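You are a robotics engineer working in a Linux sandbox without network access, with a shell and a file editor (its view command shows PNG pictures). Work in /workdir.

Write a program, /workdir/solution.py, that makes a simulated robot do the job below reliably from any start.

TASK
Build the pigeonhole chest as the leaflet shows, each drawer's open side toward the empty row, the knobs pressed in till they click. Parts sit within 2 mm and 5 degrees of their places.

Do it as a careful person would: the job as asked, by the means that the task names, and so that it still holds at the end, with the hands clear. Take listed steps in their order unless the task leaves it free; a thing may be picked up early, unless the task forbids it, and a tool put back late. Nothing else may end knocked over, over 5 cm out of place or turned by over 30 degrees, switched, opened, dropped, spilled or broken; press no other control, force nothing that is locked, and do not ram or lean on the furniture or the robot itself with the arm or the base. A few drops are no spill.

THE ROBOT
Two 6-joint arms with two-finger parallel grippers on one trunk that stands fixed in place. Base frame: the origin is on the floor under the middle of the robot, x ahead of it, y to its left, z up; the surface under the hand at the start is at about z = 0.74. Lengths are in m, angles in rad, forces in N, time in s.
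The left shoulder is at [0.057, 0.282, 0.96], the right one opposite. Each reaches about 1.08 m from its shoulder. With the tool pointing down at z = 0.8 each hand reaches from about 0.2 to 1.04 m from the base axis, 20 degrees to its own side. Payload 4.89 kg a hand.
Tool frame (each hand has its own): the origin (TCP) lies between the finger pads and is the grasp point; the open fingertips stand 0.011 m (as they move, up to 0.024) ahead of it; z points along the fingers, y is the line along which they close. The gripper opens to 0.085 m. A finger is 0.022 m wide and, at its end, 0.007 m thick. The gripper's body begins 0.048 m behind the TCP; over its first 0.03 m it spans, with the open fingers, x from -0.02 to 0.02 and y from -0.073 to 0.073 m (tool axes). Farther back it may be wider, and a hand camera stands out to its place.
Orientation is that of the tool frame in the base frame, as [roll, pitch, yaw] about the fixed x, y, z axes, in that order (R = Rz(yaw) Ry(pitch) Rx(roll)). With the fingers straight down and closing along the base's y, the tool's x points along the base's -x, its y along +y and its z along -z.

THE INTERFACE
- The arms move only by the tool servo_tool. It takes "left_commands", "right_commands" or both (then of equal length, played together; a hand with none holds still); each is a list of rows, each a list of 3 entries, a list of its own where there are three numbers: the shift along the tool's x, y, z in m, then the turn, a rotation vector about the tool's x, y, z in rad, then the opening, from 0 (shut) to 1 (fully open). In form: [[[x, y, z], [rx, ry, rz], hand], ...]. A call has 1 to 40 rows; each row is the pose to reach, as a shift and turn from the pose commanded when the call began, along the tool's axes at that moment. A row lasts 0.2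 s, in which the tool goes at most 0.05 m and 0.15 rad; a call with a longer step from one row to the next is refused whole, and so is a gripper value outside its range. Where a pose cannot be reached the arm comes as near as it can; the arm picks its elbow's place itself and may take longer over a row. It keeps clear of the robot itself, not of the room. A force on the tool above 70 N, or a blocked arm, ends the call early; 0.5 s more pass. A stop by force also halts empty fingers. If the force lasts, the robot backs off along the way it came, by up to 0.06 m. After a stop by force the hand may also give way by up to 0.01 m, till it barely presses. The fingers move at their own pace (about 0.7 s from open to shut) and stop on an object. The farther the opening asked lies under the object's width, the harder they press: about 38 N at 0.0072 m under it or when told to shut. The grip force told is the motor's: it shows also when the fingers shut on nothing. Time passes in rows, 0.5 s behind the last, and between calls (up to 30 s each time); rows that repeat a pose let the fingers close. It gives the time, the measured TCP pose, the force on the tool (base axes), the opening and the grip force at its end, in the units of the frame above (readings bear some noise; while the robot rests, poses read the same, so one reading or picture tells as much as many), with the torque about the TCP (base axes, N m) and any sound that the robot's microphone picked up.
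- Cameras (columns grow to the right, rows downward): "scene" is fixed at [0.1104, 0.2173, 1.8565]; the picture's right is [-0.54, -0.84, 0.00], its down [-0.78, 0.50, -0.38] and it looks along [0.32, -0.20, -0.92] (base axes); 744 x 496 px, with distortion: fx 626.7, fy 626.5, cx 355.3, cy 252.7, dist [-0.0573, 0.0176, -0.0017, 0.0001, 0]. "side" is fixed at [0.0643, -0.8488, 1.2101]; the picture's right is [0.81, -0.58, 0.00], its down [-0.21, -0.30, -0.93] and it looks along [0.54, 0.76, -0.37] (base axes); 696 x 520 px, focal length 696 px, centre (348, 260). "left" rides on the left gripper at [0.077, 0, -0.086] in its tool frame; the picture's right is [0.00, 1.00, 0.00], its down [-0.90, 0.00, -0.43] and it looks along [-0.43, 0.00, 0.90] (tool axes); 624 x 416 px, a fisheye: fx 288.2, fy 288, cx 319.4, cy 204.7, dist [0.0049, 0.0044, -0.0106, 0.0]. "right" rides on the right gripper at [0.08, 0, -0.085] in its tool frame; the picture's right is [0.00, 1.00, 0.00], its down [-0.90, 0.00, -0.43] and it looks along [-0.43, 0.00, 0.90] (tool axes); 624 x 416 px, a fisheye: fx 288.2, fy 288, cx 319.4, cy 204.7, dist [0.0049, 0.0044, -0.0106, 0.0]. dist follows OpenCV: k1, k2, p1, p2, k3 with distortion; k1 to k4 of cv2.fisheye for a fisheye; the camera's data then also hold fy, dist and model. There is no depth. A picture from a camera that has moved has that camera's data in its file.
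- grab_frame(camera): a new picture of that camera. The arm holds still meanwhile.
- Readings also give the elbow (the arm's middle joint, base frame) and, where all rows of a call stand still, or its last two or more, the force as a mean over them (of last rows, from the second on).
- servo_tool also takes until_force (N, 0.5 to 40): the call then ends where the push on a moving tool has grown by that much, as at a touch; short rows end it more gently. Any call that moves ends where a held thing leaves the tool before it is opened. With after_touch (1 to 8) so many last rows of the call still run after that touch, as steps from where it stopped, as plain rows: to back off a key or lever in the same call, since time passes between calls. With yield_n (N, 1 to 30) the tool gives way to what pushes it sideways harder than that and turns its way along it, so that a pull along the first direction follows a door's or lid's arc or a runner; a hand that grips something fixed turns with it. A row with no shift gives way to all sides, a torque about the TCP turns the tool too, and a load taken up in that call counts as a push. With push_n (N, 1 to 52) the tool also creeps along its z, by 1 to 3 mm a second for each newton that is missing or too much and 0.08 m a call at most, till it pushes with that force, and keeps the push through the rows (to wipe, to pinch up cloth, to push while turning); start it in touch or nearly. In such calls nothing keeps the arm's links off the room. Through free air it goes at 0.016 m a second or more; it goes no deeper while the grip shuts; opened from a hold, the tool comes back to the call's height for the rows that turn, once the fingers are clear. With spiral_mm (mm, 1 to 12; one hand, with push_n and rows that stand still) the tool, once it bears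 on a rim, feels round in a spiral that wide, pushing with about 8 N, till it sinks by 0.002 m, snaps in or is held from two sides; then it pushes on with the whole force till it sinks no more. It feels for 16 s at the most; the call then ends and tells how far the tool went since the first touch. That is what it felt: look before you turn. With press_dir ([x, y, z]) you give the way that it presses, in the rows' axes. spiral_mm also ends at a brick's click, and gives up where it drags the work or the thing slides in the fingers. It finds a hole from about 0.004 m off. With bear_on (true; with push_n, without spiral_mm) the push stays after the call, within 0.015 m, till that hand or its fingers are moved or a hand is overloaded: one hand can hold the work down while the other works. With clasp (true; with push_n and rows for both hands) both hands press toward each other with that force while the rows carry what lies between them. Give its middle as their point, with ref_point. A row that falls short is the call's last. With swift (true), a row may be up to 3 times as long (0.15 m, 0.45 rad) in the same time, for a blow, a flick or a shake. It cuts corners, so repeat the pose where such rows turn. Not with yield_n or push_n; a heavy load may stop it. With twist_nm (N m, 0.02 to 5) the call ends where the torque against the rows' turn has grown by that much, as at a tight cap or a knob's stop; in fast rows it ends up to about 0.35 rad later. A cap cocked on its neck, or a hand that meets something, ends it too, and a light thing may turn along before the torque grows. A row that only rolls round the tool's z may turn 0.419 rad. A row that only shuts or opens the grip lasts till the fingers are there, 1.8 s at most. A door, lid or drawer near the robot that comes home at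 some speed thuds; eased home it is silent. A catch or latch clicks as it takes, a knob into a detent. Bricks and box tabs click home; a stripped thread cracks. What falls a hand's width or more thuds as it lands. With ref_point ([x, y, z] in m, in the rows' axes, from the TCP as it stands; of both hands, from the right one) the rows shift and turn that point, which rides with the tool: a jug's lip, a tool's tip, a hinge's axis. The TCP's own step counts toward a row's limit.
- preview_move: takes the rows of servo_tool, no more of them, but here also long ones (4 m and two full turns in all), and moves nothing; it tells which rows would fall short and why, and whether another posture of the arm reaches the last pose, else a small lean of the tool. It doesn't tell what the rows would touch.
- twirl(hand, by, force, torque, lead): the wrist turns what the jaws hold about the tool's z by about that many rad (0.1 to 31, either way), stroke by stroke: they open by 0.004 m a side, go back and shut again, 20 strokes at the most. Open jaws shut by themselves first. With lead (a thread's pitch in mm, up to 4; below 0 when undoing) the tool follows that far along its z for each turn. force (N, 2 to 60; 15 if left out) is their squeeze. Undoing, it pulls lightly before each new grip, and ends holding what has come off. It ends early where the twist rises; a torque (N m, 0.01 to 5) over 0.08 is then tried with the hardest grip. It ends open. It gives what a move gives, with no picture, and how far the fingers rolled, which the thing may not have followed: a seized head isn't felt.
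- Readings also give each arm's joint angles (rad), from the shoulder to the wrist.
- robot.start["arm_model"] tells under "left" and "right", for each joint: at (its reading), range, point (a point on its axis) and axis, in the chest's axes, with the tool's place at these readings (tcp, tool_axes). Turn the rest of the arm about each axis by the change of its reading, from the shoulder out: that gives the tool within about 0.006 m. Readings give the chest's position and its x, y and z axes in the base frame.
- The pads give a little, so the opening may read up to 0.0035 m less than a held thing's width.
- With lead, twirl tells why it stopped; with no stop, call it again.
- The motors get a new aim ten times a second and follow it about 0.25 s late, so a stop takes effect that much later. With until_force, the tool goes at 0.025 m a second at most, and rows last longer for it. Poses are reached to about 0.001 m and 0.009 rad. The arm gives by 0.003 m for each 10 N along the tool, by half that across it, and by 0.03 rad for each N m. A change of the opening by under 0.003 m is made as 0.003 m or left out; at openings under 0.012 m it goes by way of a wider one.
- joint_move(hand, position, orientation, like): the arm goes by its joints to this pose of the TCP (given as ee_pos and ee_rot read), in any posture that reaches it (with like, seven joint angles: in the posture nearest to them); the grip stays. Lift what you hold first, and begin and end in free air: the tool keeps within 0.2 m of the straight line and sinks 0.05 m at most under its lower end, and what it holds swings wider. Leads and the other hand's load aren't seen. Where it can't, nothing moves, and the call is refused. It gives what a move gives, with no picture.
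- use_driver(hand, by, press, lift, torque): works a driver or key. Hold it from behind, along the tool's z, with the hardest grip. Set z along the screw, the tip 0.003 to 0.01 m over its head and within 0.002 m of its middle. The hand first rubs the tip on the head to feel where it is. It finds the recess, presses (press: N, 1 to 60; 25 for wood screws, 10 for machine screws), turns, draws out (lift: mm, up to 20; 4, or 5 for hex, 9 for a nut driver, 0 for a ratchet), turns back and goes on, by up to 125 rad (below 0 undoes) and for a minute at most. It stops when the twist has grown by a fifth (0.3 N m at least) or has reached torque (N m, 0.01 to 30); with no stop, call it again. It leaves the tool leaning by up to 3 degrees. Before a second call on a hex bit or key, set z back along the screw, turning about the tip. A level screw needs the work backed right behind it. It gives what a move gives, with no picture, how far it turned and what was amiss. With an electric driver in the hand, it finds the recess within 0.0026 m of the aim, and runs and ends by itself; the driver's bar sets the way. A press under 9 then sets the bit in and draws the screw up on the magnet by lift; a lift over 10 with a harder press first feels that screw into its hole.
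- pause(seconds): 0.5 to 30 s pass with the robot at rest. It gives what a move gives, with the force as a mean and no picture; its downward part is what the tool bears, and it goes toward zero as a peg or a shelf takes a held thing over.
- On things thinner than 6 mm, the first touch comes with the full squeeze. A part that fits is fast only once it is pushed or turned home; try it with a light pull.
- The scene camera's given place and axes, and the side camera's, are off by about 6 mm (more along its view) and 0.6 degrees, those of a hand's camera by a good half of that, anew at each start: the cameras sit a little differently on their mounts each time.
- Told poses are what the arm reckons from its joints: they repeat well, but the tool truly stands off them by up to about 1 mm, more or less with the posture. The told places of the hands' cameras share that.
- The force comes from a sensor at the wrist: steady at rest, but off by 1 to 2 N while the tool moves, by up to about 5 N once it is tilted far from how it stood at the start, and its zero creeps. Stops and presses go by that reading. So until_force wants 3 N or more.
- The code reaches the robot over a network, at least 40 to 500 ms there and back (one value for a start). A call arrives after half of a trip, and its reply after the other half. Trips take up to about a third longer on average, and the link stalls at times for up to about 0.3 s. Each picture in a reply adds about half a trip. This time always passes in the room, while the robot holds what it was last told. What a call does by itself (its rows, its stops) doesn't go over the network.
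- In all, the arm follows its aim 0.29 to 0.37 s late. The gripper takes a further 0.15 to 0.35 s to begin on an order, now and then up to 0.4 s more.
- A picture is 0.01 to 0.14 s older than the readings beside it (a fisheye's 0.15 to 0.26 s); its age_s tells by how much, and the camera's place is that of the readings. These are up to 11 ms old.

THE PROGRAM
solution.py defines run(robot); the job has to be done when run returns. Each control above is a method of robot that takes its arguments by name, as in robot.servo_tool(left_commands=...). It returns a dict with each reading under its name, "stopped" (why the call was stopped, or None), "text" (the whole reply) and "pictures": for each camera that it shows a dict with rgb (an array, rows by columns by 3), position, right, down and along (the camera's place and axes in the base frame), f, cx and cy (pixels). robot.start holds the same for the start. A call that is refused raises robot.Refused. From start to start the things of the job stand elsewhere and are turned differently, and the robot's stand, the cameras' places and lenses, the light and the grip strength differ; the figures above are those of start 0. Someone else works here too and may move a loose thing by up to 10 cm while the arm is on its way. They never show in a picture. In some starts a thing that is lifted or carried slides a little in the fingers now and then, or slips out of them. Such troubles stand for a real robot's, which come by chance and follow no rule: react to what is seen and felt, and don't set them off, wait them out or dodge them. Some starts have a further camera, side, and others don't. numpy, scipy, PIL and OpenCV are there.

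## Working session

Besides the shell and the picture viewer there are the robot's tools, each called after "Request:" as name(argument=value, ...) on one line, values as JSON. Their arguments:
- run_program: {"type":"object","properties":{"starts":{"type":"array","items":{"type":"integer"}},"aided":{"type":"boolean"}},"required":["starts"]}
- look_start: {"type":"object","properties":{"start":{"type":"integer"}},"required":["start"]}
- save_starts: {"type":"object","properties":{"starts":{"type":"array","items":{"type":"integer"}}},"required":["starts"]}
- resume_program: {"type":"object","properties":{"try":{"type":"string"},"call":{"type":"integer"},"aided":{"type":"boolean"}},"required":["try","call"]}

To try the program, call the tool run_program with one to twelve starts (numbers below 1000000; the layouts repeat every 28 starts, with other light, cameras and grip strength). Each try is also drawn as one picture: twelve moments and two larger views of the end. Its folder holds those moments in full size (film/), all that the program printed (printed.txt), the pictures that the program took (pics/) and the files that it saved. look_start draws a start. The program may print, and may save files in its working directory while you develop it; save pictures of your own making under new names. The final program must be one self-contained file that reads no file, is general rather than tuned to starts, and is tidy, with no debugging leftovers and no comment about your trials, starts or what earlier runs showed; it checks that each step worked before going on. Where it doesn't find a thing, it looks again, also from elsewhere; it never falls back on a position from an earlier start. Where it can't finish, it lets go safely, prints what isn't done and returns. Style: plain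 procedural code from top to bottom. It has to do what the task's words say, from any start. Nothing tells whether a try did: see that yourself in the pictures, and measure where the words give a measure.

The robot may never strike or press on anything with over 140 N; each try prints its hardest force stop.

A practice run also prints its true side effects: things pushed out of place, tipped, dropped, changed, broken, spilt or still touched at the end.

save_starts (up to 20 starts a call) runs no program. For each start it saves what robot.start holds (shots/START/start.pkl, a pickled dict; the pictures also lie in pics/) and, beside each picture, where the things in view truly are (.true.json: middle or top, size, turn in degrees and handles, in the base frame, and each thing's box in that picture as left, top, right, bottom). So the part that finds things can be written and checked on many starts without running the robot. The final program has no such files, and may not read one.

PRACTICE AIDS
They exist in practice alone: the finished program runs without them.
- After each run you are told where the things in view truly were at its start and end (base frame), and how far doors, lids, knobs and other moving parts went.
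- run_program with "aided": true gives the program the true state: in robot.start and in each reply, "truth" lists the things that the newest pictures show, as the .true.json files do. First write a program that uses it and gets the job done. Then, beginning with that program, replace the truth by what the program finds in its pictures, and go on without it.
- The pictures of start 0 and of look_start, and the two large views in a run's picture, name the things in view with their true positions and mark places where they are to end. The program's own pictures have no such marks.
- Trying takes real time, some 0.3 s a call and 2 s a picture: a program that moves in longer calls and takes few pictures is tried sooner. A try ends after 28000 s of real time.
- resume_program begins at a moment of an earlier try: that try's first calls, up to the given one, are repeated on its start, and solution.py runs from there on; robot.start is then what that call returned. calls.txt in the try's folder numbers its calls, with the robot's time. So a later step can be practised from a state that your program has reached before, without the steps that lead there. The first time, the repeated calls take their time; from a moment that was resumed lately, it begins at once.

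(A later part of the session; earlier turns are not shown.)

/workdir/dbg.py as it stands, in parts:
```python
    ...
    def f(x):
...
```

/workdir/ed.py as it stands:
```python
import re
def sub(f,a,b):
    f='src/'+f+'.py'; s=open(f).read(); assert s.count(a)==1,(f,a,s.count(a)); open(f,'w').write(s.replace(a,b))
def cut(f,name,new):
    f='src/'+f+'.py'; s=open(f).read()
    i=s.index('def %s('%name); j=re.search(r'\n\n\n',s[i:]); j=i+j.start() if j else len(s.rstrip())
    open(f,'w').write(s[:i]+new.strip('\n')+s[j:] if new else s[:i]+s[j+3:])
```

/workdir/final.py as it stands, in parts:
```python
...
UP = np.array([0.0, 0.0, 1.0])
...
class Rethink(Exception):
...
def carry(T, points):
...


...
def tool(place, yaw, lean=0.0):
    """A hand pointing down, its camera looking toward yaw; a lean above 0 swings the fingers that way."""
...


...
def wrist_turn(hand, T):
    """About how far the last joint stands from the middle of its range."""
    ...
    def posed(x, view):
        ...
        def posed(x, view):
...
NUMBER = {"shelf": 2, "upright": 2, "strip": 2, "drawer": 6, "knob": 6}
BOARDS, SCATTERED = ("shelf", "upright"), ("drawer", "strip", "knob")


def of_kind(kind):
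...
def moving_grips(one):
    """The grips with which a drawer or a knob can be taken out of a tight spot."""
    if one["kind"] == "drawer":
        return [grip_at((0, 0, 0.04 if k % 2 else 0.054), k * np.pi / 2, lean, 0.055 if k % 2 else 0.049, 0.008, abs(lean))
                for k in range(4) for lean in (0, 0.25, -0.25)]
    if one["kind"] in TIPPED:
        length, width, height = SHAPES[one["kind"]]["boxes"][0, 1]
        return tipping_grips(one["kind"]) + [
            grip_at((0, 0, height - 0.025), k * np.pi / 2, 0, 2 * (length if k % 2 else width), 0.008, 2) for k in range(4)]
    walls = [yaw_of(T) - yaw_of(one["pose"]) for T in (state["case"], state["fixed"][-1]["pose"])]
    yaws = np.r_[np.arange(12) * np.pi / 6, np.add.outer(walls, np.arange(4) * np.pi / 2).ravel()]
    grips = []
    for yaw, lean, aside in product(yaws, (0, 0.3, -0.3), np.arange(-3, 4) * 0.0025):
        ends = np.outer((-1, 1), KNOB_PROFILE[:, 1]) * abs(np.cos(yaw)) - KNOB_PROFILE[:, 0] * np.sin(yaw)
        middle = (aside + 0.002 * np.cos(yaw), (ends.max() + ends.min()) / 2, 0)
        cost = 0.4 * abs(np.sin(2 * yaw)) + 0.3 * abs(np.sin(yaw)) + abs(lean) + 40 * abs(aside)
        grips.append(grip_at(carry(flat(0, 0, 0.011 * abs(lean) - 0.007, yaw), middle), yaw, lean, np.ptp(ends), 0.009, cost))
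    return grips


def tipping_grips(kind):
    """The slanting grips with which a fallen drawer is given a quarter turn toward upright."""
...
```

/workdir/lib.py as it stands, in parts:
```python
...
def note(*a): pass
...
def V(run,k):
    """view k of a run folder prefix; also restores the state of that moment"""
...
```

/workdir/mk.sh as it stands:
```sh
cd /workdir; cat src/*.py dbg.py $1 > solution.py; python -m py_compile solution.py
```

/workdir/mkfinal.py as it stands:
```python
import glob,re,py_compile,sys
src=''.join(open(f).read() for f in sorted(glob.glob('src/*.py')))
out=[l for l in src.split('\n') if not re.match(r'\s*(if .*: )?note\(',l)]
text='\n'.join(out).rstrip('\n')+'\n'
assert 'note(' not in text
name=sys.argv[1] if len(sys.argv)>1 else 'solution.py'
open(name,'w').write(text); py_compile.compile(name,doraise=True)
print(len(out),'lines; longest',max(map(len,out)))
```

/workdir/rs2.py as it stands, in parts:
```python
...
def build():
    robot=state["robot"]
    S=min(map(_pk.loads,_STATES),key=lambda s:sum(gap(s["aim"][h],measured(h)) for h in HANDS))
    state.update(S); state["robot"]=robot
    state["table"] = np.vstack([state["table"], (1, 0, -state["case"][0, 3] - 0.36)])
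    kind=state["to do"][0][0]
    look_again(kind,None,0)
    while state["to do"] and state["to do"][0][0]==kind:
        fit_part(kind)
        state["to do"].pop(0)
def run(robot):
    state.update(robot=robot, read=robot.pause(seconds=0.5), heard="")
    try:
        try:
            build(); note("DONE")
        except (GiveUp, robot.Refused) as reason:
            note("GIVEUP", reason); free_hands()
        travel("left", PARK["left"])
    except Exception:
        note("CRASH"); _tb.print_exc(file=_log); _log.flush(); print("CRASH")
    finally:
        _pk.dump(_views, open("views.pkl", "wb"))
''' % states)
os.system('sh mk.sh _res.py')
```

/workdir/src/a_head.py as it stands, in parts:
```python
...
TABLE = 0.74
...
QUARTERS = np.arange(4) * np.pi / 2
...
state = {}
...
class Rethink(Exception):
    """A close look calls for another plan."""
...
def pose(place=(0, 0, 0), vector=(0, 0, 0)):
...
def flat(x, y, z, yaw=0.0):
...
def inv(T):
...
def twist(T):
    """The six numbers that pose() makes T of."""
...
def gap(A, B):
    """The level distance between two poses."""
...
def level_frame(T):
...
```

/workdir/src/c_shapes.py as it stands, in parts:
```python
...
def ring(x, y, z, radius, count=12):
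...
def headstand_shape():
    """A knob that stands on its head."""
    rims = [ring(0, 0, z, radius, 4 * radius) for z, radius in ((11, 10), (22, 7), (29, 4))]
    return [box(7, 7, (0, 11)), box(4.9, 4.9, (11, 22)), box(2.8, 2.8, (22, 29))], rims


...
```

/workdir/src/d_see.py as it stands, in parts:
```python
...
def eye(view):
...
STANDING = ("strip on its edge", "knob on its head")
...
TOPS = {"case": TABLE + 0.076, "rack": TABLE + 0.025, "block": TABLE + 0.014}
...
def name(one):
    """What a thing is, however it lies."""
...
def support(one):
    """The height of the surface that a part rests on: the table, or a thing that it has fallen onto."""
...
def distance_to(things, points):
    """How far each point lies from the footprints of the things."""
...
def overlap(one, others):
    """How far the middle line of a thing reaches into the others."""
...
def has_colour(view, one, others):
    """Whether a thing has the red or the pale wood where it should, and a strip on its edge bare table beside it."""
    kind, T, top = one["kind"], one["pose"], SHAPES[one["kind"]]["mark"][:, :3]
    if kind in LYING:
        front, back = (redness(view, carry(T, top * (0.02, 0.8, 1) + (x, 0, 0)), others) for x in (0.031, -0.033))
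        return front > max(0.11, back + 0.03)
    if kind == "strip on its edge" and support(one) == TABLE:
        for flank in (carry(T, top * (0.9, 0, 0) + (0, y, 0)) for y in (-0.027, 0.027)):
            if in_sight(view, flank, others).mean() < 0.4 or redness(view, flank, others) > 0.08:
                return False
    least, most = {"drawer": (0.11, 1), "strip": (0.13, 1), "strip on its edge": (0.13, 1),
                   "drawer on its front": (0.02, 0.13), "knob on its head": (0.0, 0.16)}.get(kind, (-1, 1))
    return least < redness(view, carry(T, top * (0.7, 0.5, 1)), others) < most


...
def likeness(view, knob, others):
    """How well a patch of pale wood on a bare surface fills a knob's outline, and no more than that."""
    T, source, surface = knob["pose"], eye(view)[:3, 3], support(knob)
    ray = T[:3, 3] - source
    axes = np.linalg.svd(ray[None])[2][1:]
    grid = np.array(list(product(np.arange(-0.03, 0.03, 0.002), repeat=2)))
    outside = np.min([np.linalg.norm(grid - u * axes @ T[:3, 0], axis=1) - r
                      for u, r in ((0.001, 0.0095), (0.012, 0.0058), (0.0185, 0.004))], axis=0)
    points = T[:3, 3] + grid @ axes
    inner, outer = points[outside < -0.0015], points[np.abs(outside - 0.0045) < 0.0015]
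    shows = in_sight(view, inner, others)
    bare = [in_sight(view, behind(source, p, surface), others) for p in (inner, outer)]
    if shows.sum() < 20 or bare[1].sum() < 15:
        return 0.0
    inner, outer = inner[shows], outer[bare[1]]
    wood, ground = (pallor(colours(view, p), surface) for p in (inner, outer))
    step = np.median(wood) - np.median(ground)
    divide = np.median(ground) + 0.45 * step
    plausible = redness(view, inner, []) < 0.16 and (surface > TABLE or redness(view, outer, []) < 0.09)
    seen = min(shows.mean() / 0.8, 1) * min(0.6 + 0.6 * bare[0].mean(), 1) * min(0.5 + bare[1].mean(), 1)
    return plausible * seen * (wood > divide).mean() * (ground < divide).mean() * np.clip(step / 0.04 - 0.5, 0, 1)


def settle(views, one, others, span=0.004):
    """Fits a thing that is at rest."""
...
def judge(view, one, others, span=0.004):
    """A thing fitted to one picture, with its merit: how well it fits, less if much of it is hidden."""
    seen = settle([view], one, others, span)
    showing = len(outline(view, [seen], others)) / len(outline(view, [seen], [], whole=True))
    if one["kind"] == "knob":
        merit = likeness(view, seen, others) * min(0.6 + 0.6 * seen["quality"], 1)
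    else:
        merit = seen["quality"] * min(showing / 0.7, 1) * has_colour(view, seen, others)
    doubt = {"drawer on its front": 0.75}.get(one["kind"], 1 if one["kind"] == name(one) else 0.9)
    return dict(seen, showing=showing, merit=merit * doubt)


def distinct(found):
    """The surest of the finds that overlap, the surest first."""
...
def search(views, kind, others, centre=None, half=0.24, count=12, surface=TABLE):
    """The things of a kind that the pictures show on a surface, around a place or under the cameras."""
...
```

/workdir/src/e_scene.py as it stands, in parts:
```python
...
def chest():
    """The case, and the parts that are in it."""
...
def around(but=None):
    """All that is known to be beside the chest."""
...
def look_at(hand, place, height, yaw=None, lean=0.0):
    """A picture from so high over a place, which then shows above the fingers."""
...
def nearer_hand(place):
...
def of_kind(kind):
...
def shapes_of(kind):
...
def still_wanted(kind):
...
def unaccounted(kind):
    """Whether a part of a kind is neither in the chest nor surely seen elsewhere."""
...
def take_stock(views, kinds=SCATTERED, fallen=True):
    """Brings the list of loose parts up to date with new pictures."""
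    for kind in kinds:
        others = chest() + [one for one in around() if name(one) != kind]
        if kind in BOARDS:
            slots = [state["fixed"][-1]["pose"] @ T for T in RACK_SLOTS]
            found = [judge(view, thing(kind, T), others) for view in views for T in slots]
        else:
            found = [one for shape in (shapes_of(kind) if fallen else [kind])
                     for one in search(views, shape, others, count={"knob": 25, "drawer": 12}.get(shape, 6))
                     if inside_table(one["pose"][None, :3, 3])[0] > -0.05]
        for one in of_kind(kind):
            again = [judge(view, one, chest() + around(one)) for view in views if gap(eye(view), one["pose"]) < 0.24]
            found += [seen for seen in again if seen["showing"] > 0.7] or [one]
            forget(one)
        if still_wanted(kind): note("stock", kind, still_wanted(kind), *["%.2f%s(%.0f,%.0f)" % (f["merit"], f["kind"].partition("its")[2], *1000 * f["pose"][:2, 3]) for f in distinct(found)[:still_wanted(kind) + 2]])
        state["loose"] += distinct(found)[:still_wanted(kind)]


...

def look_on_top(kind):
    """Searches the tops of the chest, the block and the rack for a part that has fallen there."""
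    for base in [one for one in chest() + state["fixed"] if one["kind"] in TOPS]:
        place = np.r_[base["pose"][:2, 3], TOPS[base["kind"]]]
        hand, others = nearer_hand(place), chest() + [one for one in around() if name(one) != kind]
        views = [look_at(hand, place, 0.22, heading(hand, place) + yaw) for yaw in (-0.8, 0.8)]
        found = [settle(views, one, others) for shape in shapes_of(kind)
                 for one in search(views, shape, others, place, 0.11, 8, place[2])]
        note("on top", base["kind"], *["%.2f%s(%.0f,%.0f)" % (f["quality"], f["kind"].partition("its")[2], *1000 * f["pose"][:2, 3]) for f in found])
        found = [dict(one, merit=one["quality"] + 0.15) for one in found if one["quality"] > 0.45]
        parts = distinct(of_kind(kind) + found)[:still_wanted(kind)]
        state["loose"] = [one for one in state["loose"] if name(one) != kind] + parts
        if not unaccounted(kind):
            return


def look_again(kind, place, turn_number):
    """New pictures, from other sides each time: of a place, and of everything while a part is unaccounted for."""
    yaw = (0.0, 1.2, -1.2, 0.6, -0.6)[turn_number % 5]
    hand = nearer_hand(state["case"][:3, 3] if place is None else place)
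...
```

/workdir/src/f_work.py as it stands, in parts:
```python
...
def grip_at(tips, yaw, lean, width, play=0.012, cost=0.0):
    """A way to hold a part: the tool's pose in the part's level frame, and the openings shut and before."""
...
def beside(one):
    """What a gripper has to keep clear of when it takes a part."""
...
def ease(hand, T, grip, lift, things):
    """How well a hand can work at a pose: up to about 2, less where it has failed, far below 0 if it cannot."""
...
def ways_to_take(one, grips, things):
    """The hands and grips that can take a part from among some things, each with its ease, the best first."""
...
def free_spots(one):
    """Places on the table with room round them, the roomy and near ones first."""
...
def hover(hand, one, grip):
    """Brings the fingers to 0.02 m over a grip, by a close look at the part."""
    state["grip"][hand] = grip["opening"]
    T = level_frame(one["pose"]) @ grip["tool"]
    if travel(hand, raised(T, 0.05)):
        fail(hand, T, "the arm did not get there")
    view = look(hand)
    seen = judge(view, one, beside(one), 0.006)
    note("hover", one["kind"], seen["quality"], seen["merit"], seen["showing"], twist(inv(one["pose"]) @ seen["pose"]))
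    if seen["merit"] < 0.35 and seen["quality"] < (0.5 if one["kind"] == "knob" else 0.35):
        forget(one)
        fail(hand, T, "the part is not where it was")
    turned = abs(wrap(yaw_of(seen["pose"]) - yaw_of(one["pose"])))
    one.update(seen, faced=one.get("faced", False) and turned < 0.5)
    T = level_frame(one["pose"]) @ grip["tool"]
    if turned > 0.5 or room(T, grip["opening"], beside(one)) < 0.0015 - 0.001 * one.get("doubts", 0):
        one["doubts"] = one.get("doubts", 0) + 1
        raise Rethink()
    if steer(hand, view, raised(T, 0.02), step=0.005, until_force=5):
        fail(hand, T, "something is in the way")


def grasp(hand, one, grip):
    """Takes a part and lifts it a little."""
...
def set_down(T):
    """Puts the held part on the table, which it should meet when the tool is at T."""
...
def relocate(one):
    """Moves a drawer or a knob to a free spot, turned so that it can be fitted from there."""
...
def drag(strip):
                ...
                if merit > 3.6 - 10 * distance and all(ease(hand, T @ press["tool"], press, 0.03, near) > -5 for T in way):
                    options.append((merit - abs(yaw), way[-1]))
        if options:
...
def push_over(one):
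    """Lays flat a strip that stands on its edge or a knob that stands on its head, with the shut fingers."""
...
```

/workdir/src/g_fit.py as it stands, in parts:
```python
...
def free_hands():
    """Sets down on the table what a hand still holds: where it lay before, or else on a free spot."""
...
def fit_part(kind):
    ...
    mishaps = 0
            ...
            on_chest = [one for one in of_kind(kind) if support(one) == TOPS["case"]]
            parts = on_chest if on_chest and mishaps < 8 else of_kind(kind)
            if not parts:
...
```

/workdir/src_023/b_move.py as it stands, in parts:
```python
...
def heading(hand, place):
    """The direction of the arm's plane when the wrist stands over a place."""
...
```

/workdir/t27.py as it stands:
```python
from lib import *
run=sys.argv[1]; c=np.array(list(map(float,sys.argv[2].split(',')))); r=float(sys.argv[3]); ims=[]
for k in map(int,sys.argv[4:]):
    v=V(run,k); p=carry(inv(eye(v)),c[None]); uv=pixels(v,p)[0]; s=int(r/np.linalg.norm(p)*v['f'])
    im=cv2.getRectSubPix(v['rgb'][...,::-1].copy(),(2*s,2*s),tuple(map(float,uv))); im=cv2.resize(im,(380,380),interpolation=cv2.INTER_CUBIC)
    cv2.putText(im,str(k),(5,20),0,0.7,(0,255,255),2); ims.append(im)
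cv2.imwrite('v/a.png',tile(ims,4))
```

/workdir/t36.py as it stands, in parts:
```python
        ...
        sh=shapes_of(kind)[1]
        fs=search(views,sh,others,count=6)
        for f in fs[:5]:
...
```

```bash
cd /workdir && python - <<'E'
from ed import *
cut('e_scene','look_on_top','''
def look_on_top(kind):
    """Searches the tops of the chest, the block and the rack for a part that has fallen there."""
    for base in [one for one in chest() + state["fixed"] if one["kind"] in TOPS]:
        place = np.r_[base["pose"][:2, 3], TOPS[base["kind"]]]
        hand, others = nearer_hand(place), chest() + [one for one in around() if name(one) != kind]
        views = [look_at(hand, place, 0.22, heading(hand, place) + yaw) for yaw in (-0.8, 0.8)]
        found = [settle(views, one, others) for shape in shapes_of(kind)
                 for one in search(views, shape, others, place, 0.11, 8, place[2])]
        for one in found:
            one["merit"] = 0.15 + one["quality"] / 2 + sum(judge(view, one, others, 0.001)["merit"] for view in views) / 4
        note("on top", base["kind"], *["%.2f%s(%.0f,%.0f)" % (f["merit"], f["kind"].partition("its")[2], *1000 * f["pose"][:2, 3]) for f in found])
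        found = [one for one in found if one["merit"] > (0.56 if base["kind"] == "case" else 0.44)
                 and distance_to([base], one["pose"][None, :3, 3])[0] < 0 and overlap(one, others) < 0.004]
        parts = distinct(of_kind(kind) + found)[:still_wanted(kind)]
        state["loose"] = [one for one in state["loose"] if name(one) != kind] + parts
        if not unaccounted(kind):
            return
''')
sub('d_see','''    least, most = {"drawer": (0.11, 1), "strip": (0.13, 1), "strip on its edge": (0.13, 1),
                   "drawer on its front": (0.02, 0.13), "knob on its head": (0.0, 0.16)}.get(kind, (-1, 1))
''','''    least, most = {"drawer": (0.11, 1), "drawer on its front": (0.02, 0.13), "knob on its head": (0, 0.16)}.get(kind, (-1, 1))
    if name(one) == "strip":
        least = 0.13 if support(one) == TABLE else 0.19
''')
sub('f_work','options.append((merit - abs(yaw), way[-1]))','options.append((merit - abs(yaw) - 5 * abs(press["tool"][1, 2] * np.sin(a)), way[-1]))')
sub('g_fit','if on_chest and mishaps < 8 else','if on_chest and mishaps < 6 else')
sub('g_fit','''            free_hands()
            look_again(kind, place, mishaps)
''','''            free_hands()
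            if mishaps == 10:
                break
            look_again(kind, place, mishaps)
''')
E
cat >> t38.py <<'E'
E
python - <<'E'
s=open('/workdir/rs2.py').read()
s=s.replace('''    look_again(kind,None,0)
    while''','''    if "scenario" in globals(): return scenario()
    look_again(kind,None,0)
    while''').replace("''' % states)","''' % states + (open(os.environ['SC']).read() if 'SC' in os.environ else ''))")
open('/workdir/rs2.py','w').write(s)
E
cat > sc_head.py <<'E'
def scenario():
    if state["case"][0,3] > 0.62:      # stand a knob on its head in the open, then push it over
        take_stock([look_at("left",(0.78,0.5,TABLE),0.25)],["knob"])
        one=min(of_kind("knob"),key=lambda o:gap(o["pose"],pose((0.784,0.52,0))))
        for attempt in range(2):
            grips=[grip_at((-0.002, 0, -0.003), 0, -0.8, 0.02),grip_at((0.002, 0, -0.003), np.pi, 0.8, 0.02)]
            _,hand,grip=ways_to_take(one,grips,beside(one))[0]
            spot=free_spots(one)[0]
            Ts=[flat(*spot[:2],TABLE+0.007,y)@pose(vector=(0,-np.pi/2,0))@inv(one["pose"])@level_frame(one["pose"])@grip["tool"] for y in np.arange(12)*np.pi/6]
            T=max(Ts,key=lambda T:ease(hand,T,grip,0.03,beside(one)))
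            grasp(hand,one,grip); set_down(T)
            take_stock([look_at(hand,spot,0.3)],["knob"])
            one=min(of_kind("knob"),key=lambda o:gap(o["pose"],pose(spot)))
            note("NOW",one["kind"],one["merit"])
            if one["kind"] in STANDING: break
        globals()["unaccounted"]=lambda kind:False
        note("PUSHED",push_over(one))
    else:
        look_on_top("knob"); take_stock([look_at("left",(0.65,0.25,TABLE),0.3)],["knob"])
        for one in [o for o in of_kind("knob") if support(o)>TABLE]:
            try: note("RELOCATED",twist(one["pose"]),one["merit"],relocate(one))
            except (Mishap,Rethink) as m: note("MISHAP",m); free_hands()
E
SC=sc_head.py python rs2.py 024_start6:175 024_start10:224
```

```text
024_start6 call 591 1684.6 s grab_frame
024_start10 call 706 2036.6 s grab_frame
```

Request:
resume_program(try="024_start10", call=706)

```text
start 10: the program ran to its end; ended at 2075 s after 15 calls; force stops 0; side effects: none; picture: runs/032_start10/film.png
truly, at the start (base frame, m): pigeonhole case middle [0.676, 0.07, 0.782], turned -93.0 degrees; slotted shelf middle [0.66, 0.37, 0.781], turned -90.0 degrees; slotted shelf middle [0.7, 0.37, 0.781], turned -90.0 degrees; slotted upright middle [0.74, 0.37, 0.781], turned -90.0 degrees; slotted upright middle [0.78, 0.37, 0.781], turned -90.0 degrees; small drawer middle [0.664, -0.108, 0.775], turned -76.0 degrees; small drawer middle [0.861, -0.205, 0.775], turned -18.0 degrees; small drawer middle [0.708, -0.248, 0.775], turned 9.0 degrees; small drawer middle [0.85, -0.287, 0.775], turned -64.0 degrees; small drawer middle [0.588, -0.224, 0.775], turned 91.0 degrees; small drawer middle [0.757, -0.378, 0.775], turned -33.0 degrees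; edge strip middle [0.502, 0.1, 0.745], turned -116.0 degrees; edge strip middle [0.505, -0.259, 0.745], turned -73.0 degrees; maple knob middle [0.832, 0.366, 0.75], turned 96.0 degrees; maple knob middle [0.612, 0.259, 0.75], turned 154.0 degrees; maple knob middle [0.521, 0.466, 0.75], turned 156.0 degrees
truly, at the end (base frame, m): pigeonhole case middle [0.677, 0.07, 0.782], turned -93.0 degrees; slotted shelf middle [0.705, 0.069, 0.781], turned 87.0 degrees; slotted shelf middle [0.649, 0.071, 0.781], turned 87.0 degrees; slotted upright middle [0.675, 0.039, 0.781], turned 177.0 degrees; slotted upright middle [0.678, 0.101, 0.781], turned 177.0 degrees; small drawer middle [0.73, 0.006, 0.781], turned -93.0 degrees; small drawer middle [0.679, 0.132, 0.781], turned -93.0 degrees; small drawer middle [0.674, 0.008, 0.781], turned -93.0 degrees; small drawer middle [0.733, 0.068, 0.781], turned -93.0 degrees; small drawer middle [0.736, 0.13, 0.781], turned -93.0 degrees; small drawer middle [0.677, 0.07, 0.781], turned -93.0 degrees; edge strip middle [0.767, 0.066, 0.821], turned -93.0 degrees; edge strip middle [0.587, 0.074, 0.821], turned 87.0 degrees; maple knob middle [0.832, 0.366, 0.75], turned 96.0 degrees; maple knob middle [0.612, 0.259, 0.75], turned 154.0 degrees; maple knob middle [0.622, 0.339, 0.754], turned 95.0 degrees
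CRASH
```

Request:
resume_program(try="024_start6", call=591)

```text
start 6: the program ran to its end; ended at 1770 s after 30 calls; force stops 0; side effects: none; picture: runs/033_start6/film.png
truly, at the start (base frame, m): pigeonhole case middle [0.575, 0.0, 0.782], turned -90.0 degrees; slotted shelf middle [0.56, 0.27, 0.781], turned -90.0 degrees; slotted shelf middle [0.6, 0.27, 0.781], turned -90.0 degrees; slotted upright middle [0.64, 0.27, 0.781], turned -90.0 degrees; slotted upright middle [0.68, 0.27, 0.781], turned -90.0 degrees; small drawer middle [0.555, -0.202, 0.775], turned -145.0 degrees; small drawer middle [0.694, -0.402, 0.775], turned -162.0 degrees; small drawer middle [0.595, -0.293, 0.775], turned 42.0 degrees; small drawer middle [0.493, -0.302, 0.775], turned -111.0 degrees; small drawer middle [0.496, -0.435, 0.775], turned -153.0 degrees; small drawer middle [0.677, -0.168, 0.775], turned -12.0 degrees; edge strip middle [0.378, -0.185, 0.745], turned 82.0 degrees; edge strip middle [0.432, -0.353, 0.745], turned 91.0 degrees; maple knob middle [0.663, 0.142, 0.75], turned 10.0 degrees; maple knob middle [0.44, 0.366, 0.75], turned -145.0 degrees; maple knob middle [0.427, 0.415, 0.75], turned -109.0 degrees
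truly, at the end (base frame, m): pigeonhole case middle [0.575, -0.001, 0.782], turned -90.0 degrees; slotted shelf middle [0.603, -0.002, 0.781], turned -90.0 degrees; slotted shelf middle [0.546, -0.001, 0.781], turned -90.0 degrees; slotted upright middle [0.575, 0.03, 0.781], turned 0.0 degrees; slotted upright middle [0.574, -0.032, 0.781], turned 0.0 degrees; small drawer middle [0.63, -0.064, 0.781], turned -90.0 degrees; small drawer middle [0.575, 0.06, 0.781], turned -90.0 degrees; small drawer middle [0.574, -0.063, 0.781], turned -90.0 degrees; small drawer middle [0.631, 0.061, 0.781], turned -90.0 degrees; small drawer middle [0.63, -0.002, 0.781], turned -90.0 degrees; small drawer middle [0.574, -0.002, 0.781], turned -90.0 degrees; edge strip middle [0.665, -0.002, 0.821], turned 90.0 degrees; edge strip middle [0.485, -0.001, 0.821], turned -90.0 degrees; maple knob middle [0.664, 0.138, 0.75], turned -79.0 degrees; maple knob middle [0.535, 0.443, 0.748], turned -85.0 degrees; maple knob middle [0.648, 0.252, 0.779], turned -87.0 degrees
```

```bash
cd /workdir; cut -c1-190 runs/032_*/log.txt; cut -c1-190 runs/033_*/log.txt
```

```text
2042 v0 stock knob 5 0.83(620,254) 0.83(785,520) 0.82(616,304) 0.78(833,357) 0.41(619,337)
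2049 v1 hover knob 0.5527 0.7953 1 [-0.1 -1.0 0.4 9.7 271.7 72.9]
2055 v1 closed 0.0197 26.9 [1.60 -1.10 1.10]
2075 v2 stock knob 5 0.83(620,254) 0.82(616,304) 0.76(832,357) 0.72(778,538) 0.41(619,337)
2075 v2 NOW knob 0.7199
2075 v2 CRASH
Traceback (most recent call last):
  File "solution.py", line 1793, in run
    build(); note("DONE")
    ~~~~~^^
  File "solution.py", line 1784, in build
    if "scenario" in globals(): return scenario()
                                       ~~~~~~~~^^
  File "solution.py", line 1807, in scenario
    _,hand,grip=ways_to_take(one,grips,beside(one))[0]
                ~~~~~~~~~~~~~~~~~~~~~~~~~~~~~~~~~~~^^^
IndexError: list index out of range
1700 v1 on top case 0.34(522,36)
1715 v3 on top block 0.80(462,283) 0.53(518,327) 0.43(405,274)
1725 v5 on top rack 0.31(531,322)
1730 v6 stock knob 6 0.97(685,445) 0.92(658,137) 0.87(404,274) 0.80(462,283) 0.75(524,327)
1730 v6 relocate knob left [0.46 0.28 0.77 0.40 0.04 -2.97] [0.00 -0.00 0.02 -3.14 0.00 0.00] [0.54 0.45 0.75 -0.00 -0.00 -2.09]
1741 v7 hover knob 0.5641 0.5865 1 [-0.4 -0.4 -1.5 10.6 -264.9 -0.5]
1748 v7 closed 0.0196 36.5 [1.50 -0.30 0.70]
1765 v8 stock knob 6 0.97(685,445) 0.94(523,330) 0.92(658,137) 0.91(539,450) 0.87(404,274)
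1765 v8 RELOCATED [0.46 0.28 0.77 0.40 0.04 -2.97] 0.7973 True
1765 v8 DONE
```

```bash
cd /workdir && python t27.py 032_start10 0.778,0.538,0.75 0.06 0 2 && cp v/a.png v/b.png && python t27.py 033_start6 0.65,0.25,0.775 0.06 4 5 6 && python -c "
import cv2,numpy as np
a=cv2.imread('v/a.png');b=cv2.imread('v/b.png');cv2.imwrite('v/a.png',np.vstack([b[:380,:1140] if b.shape[1]>=1140 else np.pad(b,((0,0),(0,1140-b.shape[1]),(0,0))),a[:380,:1140]]))"
```

```text
(no output)
```

View /workdir/v/a.png

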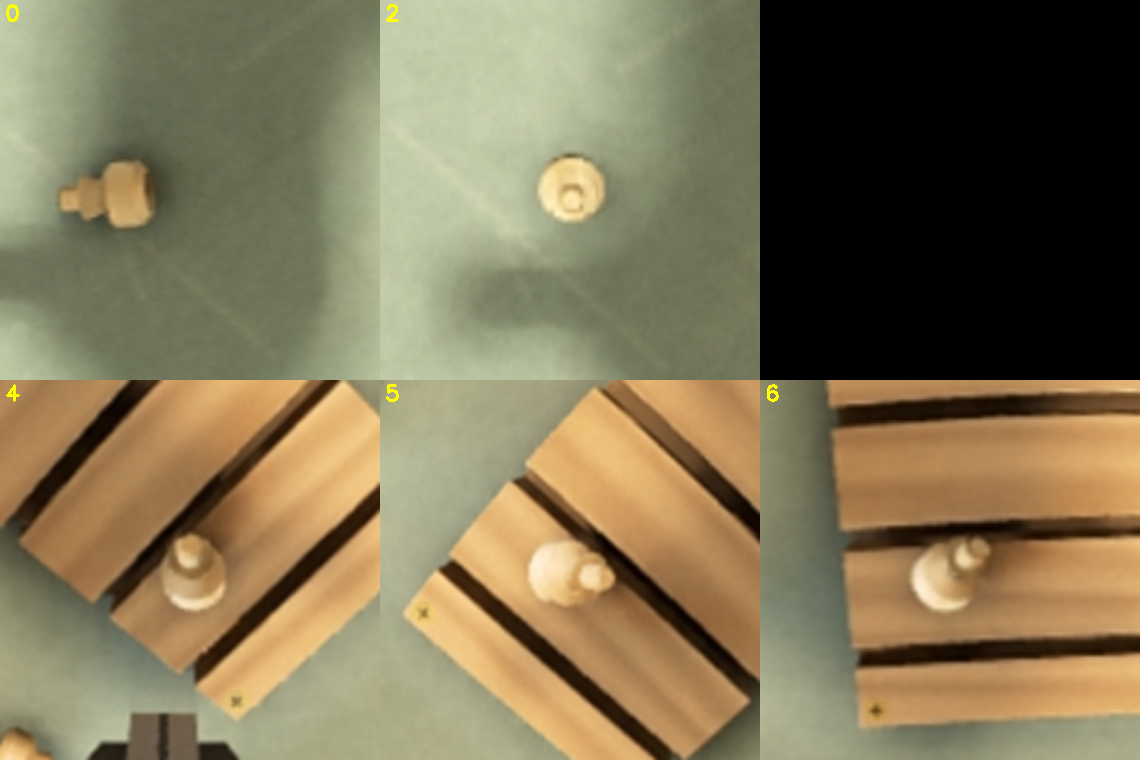

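```bash
cd /workdir && python - <<'E'
from ed import *
sub('d_see','''    T, source, surface = knob["pose"], eye(view)[:3, 3], support(knob)
''','''    T, source, surface = knob["pose"], eye(view)[:3, 3], support(knob)
    if knob["kind"] in STANDING:
        T = T @ pose((0, 0, 0.007), (0, -np.pi / 2, 0))
''')
sub('d_see','''    if one["kind"] == "knob":
        merit = likeness''','''    if name(one) == "knob":
        merit = likeness''')
sub('d_see','''    least, most = {"drawer": (0.11, 1), "drawer on its front": (0.02, 0.13), "knob on its head": (0, 0.16)}.get(kind, (-1, 1))
''','''    least, most = {"drawer": (0.11, 1), "drawer on its front": (0.02, 0.13)}.get(kind, (-1, 1))
''')
E
cat > t39.py <<'E'
from lib import *
import re
def both(run,k,place,surface=TABLE):
    v=V(run,k); others=chest()+[o for o in around() if name(o)!='knob']
    return [max([(round(float(f['merit']),2),round(f['quality'],2)) for f in search([v],sh,others,np.array(place),0.02,4,surface)]+[(0,0)]) for sh in shapes_of('knob')]
if __name__=='__main__':
    print('head, table',both('032_start10',2,(0.778,0.538)))
    for k in (4,5,6): print('head, rack',both('033_start6',k,(0.648,0.252),TOPS['rack']))
    for k in (13,14,66,67,81,82): print('head, rack',both('031_start6',k,(0.648,0.252),TOPS['rack']))
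    for k in (11,12,13,14,45,46,48,49): print('head, gap',both('030_start10',k,(0.622,0.339)))
    for run in ('023_start152','023_start153','023_start154','023_start155','023_start160','023_start163'):
        out=[]
        for m in re.finditer(r'(?:PLAN knob \w+|relocate knob \w+) \[(\S+) (\S+) .*\n.* v(\d+) hover knob',open(f'runs/{run}/log.txt').read()):
            k=int(m[3]); V(run,k); one=min(of_kind('knob'),key=lambda o:gap(o['pose'],pose((float(m[1]),float(m[2]),0))))
            out.append('%.2f/%.2f'%tuple(b[0] for b in both(run,k,one['pose'][:2,3])))
        print('lying, hover',run,*out)
E
python t39.py & python t36.py 023_start152 023_start153 023_start154 023_start155 023_start156 023_start157 2>&1 | grep knob > o1.txt; wait; cat o1.txt
```

```text
head, table [(0.72, 0.5), (0.89, 0.65)]
head, rack [(0, 0), (0, 0)]
head, rack [(0.4, 0.39), (0.53, 0.29)]
head, rack [(0.49, 0.23), (0.54, 0.33)]
head, rack [(0.35, 0.3), (0, 0)]
head, rack [(0.51, 0.27), (0.52, 0.29)]
head, rack [(0, 0), (0, 0)]
head, rack [(0.51, 0.29), (0.45, 0.33)]
head, rack [(0, 0), (0, 0)]
head, rack [(0.49, 0.33), (0.45, 0.32)]
head, gap [(0.51, 0.4), (0.66, 0.75)]
head, gap [(0.65, 0.6), (0.63, 0.77)]
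head, gap [(0.66, 0.36), (0.71, 0.58)]
head, gap [(0.72, 0.43), (0.78, 0.7)]
head, gap [(0.65, 0.26), (0.78, 0.67)]
head, gap [(0.59, 0.26), (0, 0)]
head, gap [(0.59, 0.25), (0.74, 0.54)]
head, gap [(0.59, 0.33), (0.83, 0.73)]
lying, hover 023_start152 0.76/0.00 0.83/0.37 0.73/0.36 0.76/0.00 0.84/0.00 0.63/0.00 0.79/0.43
lying, hover 023_start153 0.76/0.00 0.83/0.38 0.75/0.45 0.84/0.00 0.75/0.44 0.63/0.38 0.97/0.51 0.74/0.43 0.00/0.00 0.00/0.00 0.70/0.44
lying, hover 023_start154 0.84/0.43 0.86/0.48 0.87/0.00 0.63/0.00 0.90/0.52 0.94/0.56 0.93/0.59 0.82/0.38 0.81/0.49
lying, hover 023_start155 0.83/0.49 0.65/0.00 0.69/0.47 0.80/0.52 0.71/0.41 0.92/0.52 0.84/0.00 0.67/0.42 0.78/0.36 0.78/0.39 0.69/0.43
lying, hover 023_start160 0.93/0.46 0.74/0.47 0.67/0.45 0.91/0.55 1.00/0.56 0.80/0.53 0.61/0.49 0.78/0.00 0.91/0.55 0.83/0.48 0.78/0.00 0.83/0.47
lying, hover 023_start163 0.86/0.51 0.98/0.00 0.84/0.44 0.56/0.00 0.83/0.00 0.71/0.00 0.88/0.50 0.75/0.46 0.85/0.49
023_start152 knob on its head  | least real 0.82
023_start153 knob on its head  | least real 0.74
023_start154 knob on its head  | least real 0.80
023_start155 knob on its head  | least real 0.78
023_start156 knob on its head  | least real 0.87
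023_start157 knob on its head  | least real 0.84
```

```bash
cd /workdir && python - <<'E'
from ed import *
sub('c_shapes','''    rims = [ring(0, 0, z, radius, 4 * radius) for z, radius in ((11, 10), (22, 7), (29, 4))]''',
'''    rims = [ring(0, 0, z, radius, 4 * radius) * (1, 1, 1, -1, -1, 1) for z, radius in ((11, 10), (22, 7), (29, 4))]''')
sub('f_work','''    if seen["merit"] < 0.35 and''','''    for shape in [shape for shape in shapes_of("knob") if name(one) == "knob" and shape != one["kind"]]:
        for rival in search([view], shape, beside(one), one["pose"][:3, 3], 0.02, 3, support(one))[:1]:
            if rival["merit"] > max(seen["merit"], 0.5):
                one.update(rival)
                raise Rethink()
    if seen["merit"] < 0.35 and''')
sub('e_scene','count={"knob": 25, "drawer": 12}.get(shape, 6))','count={"knob": 25, "knob on its head": 10, "drawer": 12}.get(shape, 6))')
E
sed -i 's/count=6)/count=10)/' t36.py
python t39.py & python t36.py 023_start152 023_start153 023_start154 023_start155 023_start156 023_start157 2>&1 | grep knob > o1.txt; wait; cat o1.txt
```

```text
head, table [(0.72, 0.5), (0.89, 0.65)]
head, rack [(0, 0), (0, 0)]
head, rack [(0.4, 0.39), (0.52, 0.28)]
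head, rack [(0.49, 0.23), (0.54, 0.33)]
head, rack [(0.35, 0.3), (0, 0)]
head, rack [(0.51, 0.27), (0.52, 0.29)]
head, rack [(0, 0), (0, 0)]
head, rack [(0.51, 0.29), (0.45, 0.33)]
head, rack [(0, 0), (0, 0)]
head, rack [(0.49, 0.33), (0.46, 0.32)]
head, gap [(0.51, 0.4), (0.66, 0.75)]
head, gap [(0.65, 0.6), (0.63, 0.77)]
head, gap [(0.66, 0.36), (0.71, 0.53)]
head, gap [(0.72, 0.43), (0.78, 0.7)]
head, gap [(0.65, 0.26), (0.78, 0.67)]
head, gap [(0.59, 0.26), (0.82, 0.81)]
head, gap [(0.59, 0.25), (0.73, 0.53)]
head, gap [(0.59, 0.33), (0.83, 0.73)]
lying, hover 023_start152 0.76/0.48 0.83/0.39 0.73/0.36 0.76/0.53 0.84/0.51 0.63/0.37 0.79/0.43
lying, hover 023_start153 0.76/0.45 0.83/0.52 0.75/0.45 0.84/0.44 0.75/0.00 0.63/0.39 0.97/0.46 0.74/0.45 0.00/0.00 0.00/0.00 0.70/0.46
lying, hover 023_start154 0.84/0.43 0.86/0.50 0.87/0.55 0.63/0.39 0.90/0.46 0.94/0.56 0.93/0.58 0.82/0.38 0.81/0.49
lying, hover 023_start155 0.83/0.49 0.65/0.50 0.69/0.44 0.80/0.49 0.71/0.41 0.92/0.52 0.84/0.41 0.67/0.43 0.78/0.36 0.78/0.00 0.69/0.43
lying, hover 023_start160 0.93/0.57 0.74/0.47 0.67/0.45 0.91/0.55 1.00/0.53 0.80/0.50 0.61/0.49 0.78/0.43 0.91/0.55 0.83/0.50 0.78/0.46 0.83/0.47
lying, hover 023_start163 0.86/0.51 0.98/0.60 0.84/0.47 0.56/0.42 0.83/0.56 0.71/0.39 0.88/0.51 0.75/0.46 0.85/0.51
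023_start152 knob on its head 0.63[real 0.82] 0.48[real 1.00] 0.44[real 0.95] 0.42(685,143) 0.42(683,-274) | least real 0.82
023_start153 knob on its head 0.64[real 0.94] 0.62[real 0.92] 0.58[real 0.94] 0.58[real 0.88] 0.46[real 1.00] | least real 0.74
023_start154 knob on its head 0.67[real 0.99] 0.66[real 0.99] 0.65[real 0.80] 0.62[real 1.00] 0.60[real 0.91] | least real 0.80
023_start155 knob on its head 0.64[real 0.96] 0.62[real 0.80] 0.58[real 0.97] 0.51[real 0.91] 0.47[real 0.78] | least real 0.78
023_start156 knob on its head 0.72[real 0.97] 0.67[real 0.90] 0.65[real 0.87] 0.63[real 0.91] 0.61[real 1.00] | least real 0.87
023_start157 knob on its head 0.67[real 1.00] 0.65[real 0.93] 0.64[real 0.88] 0.63[real 0.84] 0.63[real 0.85] | least real 0.84
```

```bash
cd /workdir && SC=sc_head.py python rs2.py 024_start6:175 024_start10:224
```

```text
024_start6 call 591 1684.6 s grab_frame
024_start10 call 706 2036.6 s grab_frame
```

Request:
resume_program(try="024_start10", call=706)

```text
start 10: the program ran to its end; ended at 2135 s after 28 calls; force stops 0; side effects: none; picture: runs/034_start10/film.png
truly, at the start (base frame, m): pigeonhole case middle [0.676, 0.07, 0.782], turned -93.0 degrees; slotted shelf middle [0.66, 0.37, 0.781], turned -90.0 degrees; slotted shelf middle [0.7, 0.37, 0.781], turned -90.0 degrees; slotted upright middle [0.74, 0.37, 0.781], turned -90.0 degrees; slotted upright middle [0.78, 0.37, 0.781], turned -90.0 degrees; small drawer middle [0.664, -0.108, 0.775], turned -76.0 degrees; small drawer middle [0.861, -0.205, 0.775], turned -18.0 degrees; small drawer middle [0.708, -0.248, 0.775], turned 9.0 degrees; small drawer middle [0.85, -0.287, 0.775], turned -64.0 degrees; small drawer middle [0.588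, -0.224, 0.775], turned 91.0 degrees; small drawer middle [0.757, -0.378, 0.775], turned -33.0 degrees; edge strip middle [0.502, 0.1, 0.745], turned -116.0 degrees; edge strip middle [0.505, -0.259, 0.745], turned -73.0 degrees; maple knob middle [0.832, 0.366, 0.75], turned 96.0 degrees; maple knob middle [0.612, 0.259, 0.75], turned 154.0 degrees; maple knob middle [0.521, 0.466, 0.75], turned 156.0 degrees
truly, at the end (base frame, m): pigeonhole case middle [0.677, 0.07, 0.782], turned -93.0 degrees; slotted shelf middle [0.705, 0.069, 0.781], turned 87.0 degrees; slotted shelf middle [0.649, 0.071, 0.781], turned 87.0 degrees; slotted upright middle [0.675, 0.039, 0.781], turned 177.0 degrees; slotted upright middle [0.678, 0.101, 0.781], turned 177.0 degrees; small drawer middle [0.73, 0.006, 0.781], turned -93.0 degrees; small drawer middle [0.679, 0.132, 0.781], turned -93.0 degrees; small drawer middle [0.674, 0.008, 0.781], turned -93.0 degrees; small drawer middle [0.733, 0.068, 0.781], turned -93.0 degrees; small drawer middle [0.736, 0.13, 0.781], turned -93.0 degrees; small drawer middle [0.677, 0.07, 0.781], turned -93.0 degrees; edge strip middle [0.767, 0.066, 0.821], turned -93.0 degrees; edge strip middle [0.587, 0.074, 0.821], turned 87.0 degrees; maple knob middle [0.832, 0.366, 0.75], turned 96.0 degrees; maple knob middle [0.612, 0.259, 0.75], turned 154.0 degrees; maple knob middle [0.622, 0.339, 0.754], turned 95.0 degrees
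```

```bash
cd /workdir; cut -c1-190 runs/034_*/log.txt
```

```text
2042 v0 stock knob 5 0.83(620,254) 0.83(785,520) 0.82(616,304) 0.78(833,357) 0.41(619,337)
2049 v1 hover knob 0.5307 0.7614 1 [-0.1 -1.1 0.5 9.4 270.9 70.5]
2055 v1 closed 0.0197 27.1 [1.80 -0.80 0.60]
2075 v2 stock knob 5 0.89 head(778,538) 0.88(832,358) 0.83(620,254) 0.82(616,304) 0.41(619,337)
2075 v2 NOW knob on its head 0.8947
2075 v2 push over knob on its head left [0.78 0.54 0.74 -0.00 0.00 -0.10] [0.02 0.01 0.05 -0.81 3.03 0.00]
2078 v3 hover knob on its head 0.6955 0.7137 1 [0.1 0.2 -0.0 -0.0 -0.1 -0.0]
2093 v4 find case 0.637 [-0.4 0.8 0.4 6.6 -0.2 1.7]
2103 v6 stock knob 5 0.90(615,306) 0.83(833,358) 0.81(620,255) 0.74(773,535) 0.57 head(622,339)
2103 v6 PUSHED True
2103 v6 DONE
```

```bash
cd /workdir && python mkfinal.py final.py && awk 'length>120 {print FILENAME": "FNR": "$0}' final.py
```

```text
1722 lines; longest 135
final.py: 215:         state["aim"][hand] = now if reply["stopped"] or drifted or "push_n" in options or "out of reach" in reply["text"] else part[-1]
final.py: 965:             return np.r_[np.ravel([carry(posed(x, view), corners) for view in views] - np.array(seen)) / 5e-4, x / spread]
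final.py: 1071:                      for one in search(views, shape, others, count={"knob": 25, "knob on its head": 10, "drawer": 12}.get(shape, 6))
final.py: 1108:             one["merit"] = 0.15 + one["quality"] / 2 + sum(judge(view, one, others, 0.001)["merit"] for view in views) / 4
final.py: 1195:         return [grip_at((0, 0, 0.04 if k % 2 else 0.054), k * np.pi / 2, lean, 0.055 if k % 2 else 0.049, 0.008, abs(lean))
final.py: 1200:             grip_at((0, 0, height - 0.025), k * np.pi / 2, 0, 2 * (length if k % 2 else width), 0.008, 2) for k in range(4)]
final.py: 1208:         grips.append(grip_at(carry(flat(0, 0, 0.011 * abs(lean) - 0.007, yaw), middle), yaw, lean, np.ptp(ends), 0.009, cost))
final.py: 1215:     after = flat(0, 0, 0, np.pi / 2 * (kind == "drawer on its back")) @ pose((height / 2, 0, length), (0, -np.pi / 2, 0))
final.py: 1236:     return min(free / 0.01, 1) + min(spare / 0.05, 1) + 0.3 * min(spare, 0.3) - 0.05 * wrist_turn(hand, T) ** 2 - failures / 2
final.py: 1362:         return 2 * max([ease(hand, T @ grip["tool"], grip, 0.03, things) for hand in HANDS for grip in tipping_grips(kind)])
final.py: 1397:                 if merit > 3.6 - 10 * distance and all(ease(hand, T @ press["tool"], press, 0.03, near) > -5 for T in way):
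final.py: 1459:         T = pose(vector=(np.arctan2(away, height) - 0.5) * np.cross(ahead, UP)) @ tool((0, 0, 0), -side * (bearing + 1.05))
final.py: 1485:         searches = [(0, 0, 0.002, 0.09)] + [(0, swung, 0.008, 0.25) for swung in (0, 0.45, -0.45, 0.9, -0.9, 1.35, -1.35)]
```

```bash
cd /workdir && python - <<'E'
from ed import *
sub('b_move','''        state["aim"][hand] = now if reply["stopped"] or drifted or "push_n" in options or "out of reach" in reply["text"] else part[-1]
        if reply["stopped"] or ("out of reach" in reply["text"] and off[:3].max() > 0.004):
''','''        short = "out of reach" in reply["text"]
        state["aim"][hand] = now if reply["stopped"] or drifted or short or "push_n" in options else part[-1]
        if reply["stopped"] or (short and off[:3].max() > 0.004):
''')
sub('e_scene','''            return np.r_[np.ravel([carry(posed(x, view), corners) for view in views] - np.array(seen)) / 5e-4, x / spread]
''','''            expected = np.array([carry(posed(x, view), corners) for view in views])
            return np.r_[np.ravel(expected - seen) / 5e-4, x / spread]
''')
sub('e_scene','''count={"knob": 25, "knob on its head": 10, "drawer": 12}.get(shape, 6))''','''count=TRIED.get(shape, 6))''')
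sub('e_scene','''BOARDS, SCATTERED = ("shelf", "upright"), ("drawer", "strip", "knob")
''','''BOARDS, SCATTERED = ("shelf", "upright"), ("drawer", "strip", "knob")
TRIED = {"drawer": 12, "knob": 25, "knob on its head": 10}    # how many sightings in a picture are looked into
''')
sub('e_scene','''            one["merit"] = 0.15 + one["quality"] / 2 + sum(judge(view, one, others, 0.001)["merit"] for view in views) / 4
''','''            singly = np.mean([judge(view, one, others, 0.001)["merit"] for view in views])
            one["merit"] = 0.15 + (one["quality"] + singly) / 2
''')
sub('f_work','''        return [grip_at((0, 0, 0.04 if k % 2 else 0.054), k * np.pi / 2, lean, 0.055 if k % 2 else 0.049, 0.008, abs(lean))
                for k in range(4) for lean in (0, 0.25, -0.25)]
''','''        return [grip_at((0, 0, height), yaw, lean, width, 0.008, abs(lean))
                for yaw, (height, width) in zip(QUARTERS, [(0.054, 0.049), (0.04, 0.055)] * 2)
                for lean in (0, 0.25, -0.25)]
''')
sub('f_work','''        return tipping_grips(one["kind"]) + [
            grip_at((0, 0, height - 0.025), k * np.pi / 2, 0, 2 * (length if k % 2 else width), 0.008, 2) for k in range(4)]
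''','''        return tipping_grips(one["kind"]) + [grip_at((0, 0, height - 0.025), yaw, 0, 2 * half, 0.008, 2)
                                             for yaw, half in zip(QUARTERS, [width, length] * 2)]
''')
sub('f_work','np.add.outer(walls, np.arange(4) * np.pi / 2).ravel()]','np.add.outer(walls, QUARTERS).ravel()]')
sub('f_work','''        grips.append(grip_at(carry(flat(0, 0, 0.011 * abs(lean) - 0.007, yaw), middle), yaw, lean, np.ptp(ends), 0.009, cost))
''','''        tips = carry(flat(0, 0, 0.011 * abs(lean) - 0.007, yaw), middle)
        grips.append(grip_at(tips, yaw, lean, np.ptp(ends), 0.009, cost))
''')
sub('f_work','''    after = flat(0, 0, 0, np.pi / 2 * (kind == "drawer on its back")) @ pose((height / 2, 0, length), (0, -np.pi / 2, 0))
''','''    tipped = pose((height / 2, 0, length), (0, -np.pi / 2, 0))
    after = flat(0, 0, 0, np.pi / 2 * (kind == "drawer on its back")) @ tipped
''')
sub('f_work','''    return min(free / 0.01, 1) + min(spare / 0.05, 1) + 0.3 * min(spare, 0.3) - 0.05 * wrist_turn(hand, T) ** 2 - failures / 2
''','''    comfort = min(spare / 0.05, 1) + 0.3 * min(spare, 0.3) - 0.05 * wrist_turn(hand, T) ** 2
    return min(free / 0.01, 1) + comfort - failures / 2
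''')
sub('f_work','''        return 2 * max([ease(hand, T @ grip["tool"], grip, 0.03, things) for hand in HANDS for grip in tipping_grips(kind)])
''','''        return 2 * max(ease(hand, T @ grip["tool"], grip, 0.03, things)
                       for hand in HANDS for grip in tipping_grips(kind))
''')
sub('f_work','''                if merit > 3.6 - 10 * distance and all(ease(hand, T @ press["tool"], press, 0.03, near) > -5 for T in way):
''','''                feasible = (ease(hand, T @ press["tool"], press, 0.03, near) > -5 for T in way)
                if merit > 3.6 - 10 * distance and all(feasible):
''')
sub('g_fit','''        T = pose(vector=(np.arctan2(away, height) - 0.5) * np.cross(ahead, UP)) @ tool((0, 0, 0), -side * (bearing + 1.05))
''','''        tilt = pose(vector=(np.arctan2(away, height) - 0.5) * np.cross(ahead, UP))
        T = tilt @ tool((0, 0, 0), -side * (bearing + 1.05))
''')
sub('g_fit','''        searches = [(0, 0, 0.002, 0.09)] + [(0, swung, 0.008, 0.25) for swung in (0, 0.45, -0.45, 0.9, -0.9, 1.35, -1.35)]
''','''        searches = [(0, 0, 0.002, 0.09)] + [(0, 0.45 * k, 0.008, 0.25) for k in (0, 1, -1, 2, -2, 3, -3)]
''')
E
python mkfinal.py final.py && awk 'length>120 {print FILENAME": "FNR": "$0}' final.py
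python - <<'E'
# unused names / undefined names check
import ast,builtins,re
src=open('/workdir/final.py').read(); t=ast.parse(src)
defs=[n.name for n in t.body if isinstance(n,(ast.FunctionDef,ast.ClassDef))]
for n in t.body:
    if isinstance(n,ast.Assign):
        defs+=[x.id for tg in n.targets for x in ast.walk(tg) if isinstance(x,ast.Name)]
    if isinstance(n,(ast.Import,ast.ImportFrom)): defs+=[a.asname or a.name for a in n.names]
loads=[x.id for x in ast.walk(t) if isinstance(x,ast.Name) and isinstance(x.ctx,ast.Load)]
print('unused',[d for d in defs if d not in loads]); print('dupes',{d for d in defs if defs.count(d)>1})
for f in t.body:
    if isinstance(f,ast.FunctionDef):
        st={x.id for x in ast.walk(f) if isinstance(x,ast.Name) and isinstance(x.ctx,ast.Store)}|{a.arg for x in ast.walk(f) if isinstance(x,ast.arguments) for a in x.args+([x.vararg] if x.vararg else [])+([x.kwarg] if x.kwarg else [])}|{x.name for x in ast.walk(f) if isinstance(x,(ast.FunctionDef,ast.ExceptHandler)) and x is not f and x.name}
        ld={x.id for x in ast.walk(f) if isinstance(x,ast.Name) and isinstance(x.ctx,ast.Load)}
        und=[n for n in ld if n not in st and n not in defs and not hasattr(builtins,n)]; un=[n for n in st if n not in ld and n!='_']; sh=[n for n in st if n in defs]
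        if und or un or sh: print(f.name,'undefined',und,'unused',un,'shadows',sh)
E
sh mk.sh
```

```text
1733 lines; longest 120
unused ['run']
dupes set()
reading undefined [] unused [] shadows ['name']
move undefined ['step', 'rest'] unused [] shadows []
knob_edges undefined [] unused [] shadows ['behind']
crossings undefined [] unused [] shadows ['steps']
nearest_edge undefined [] unused [] shadows ['steps']
grip_at undefined [] unused [] shadows ['play']
fitting_grips undefined [] unused [] shadows ['play']
ways_to_take undefined [] unused [] shadows ['frame']
fit_part undefined [] unused ['mishap'] shadows []
```

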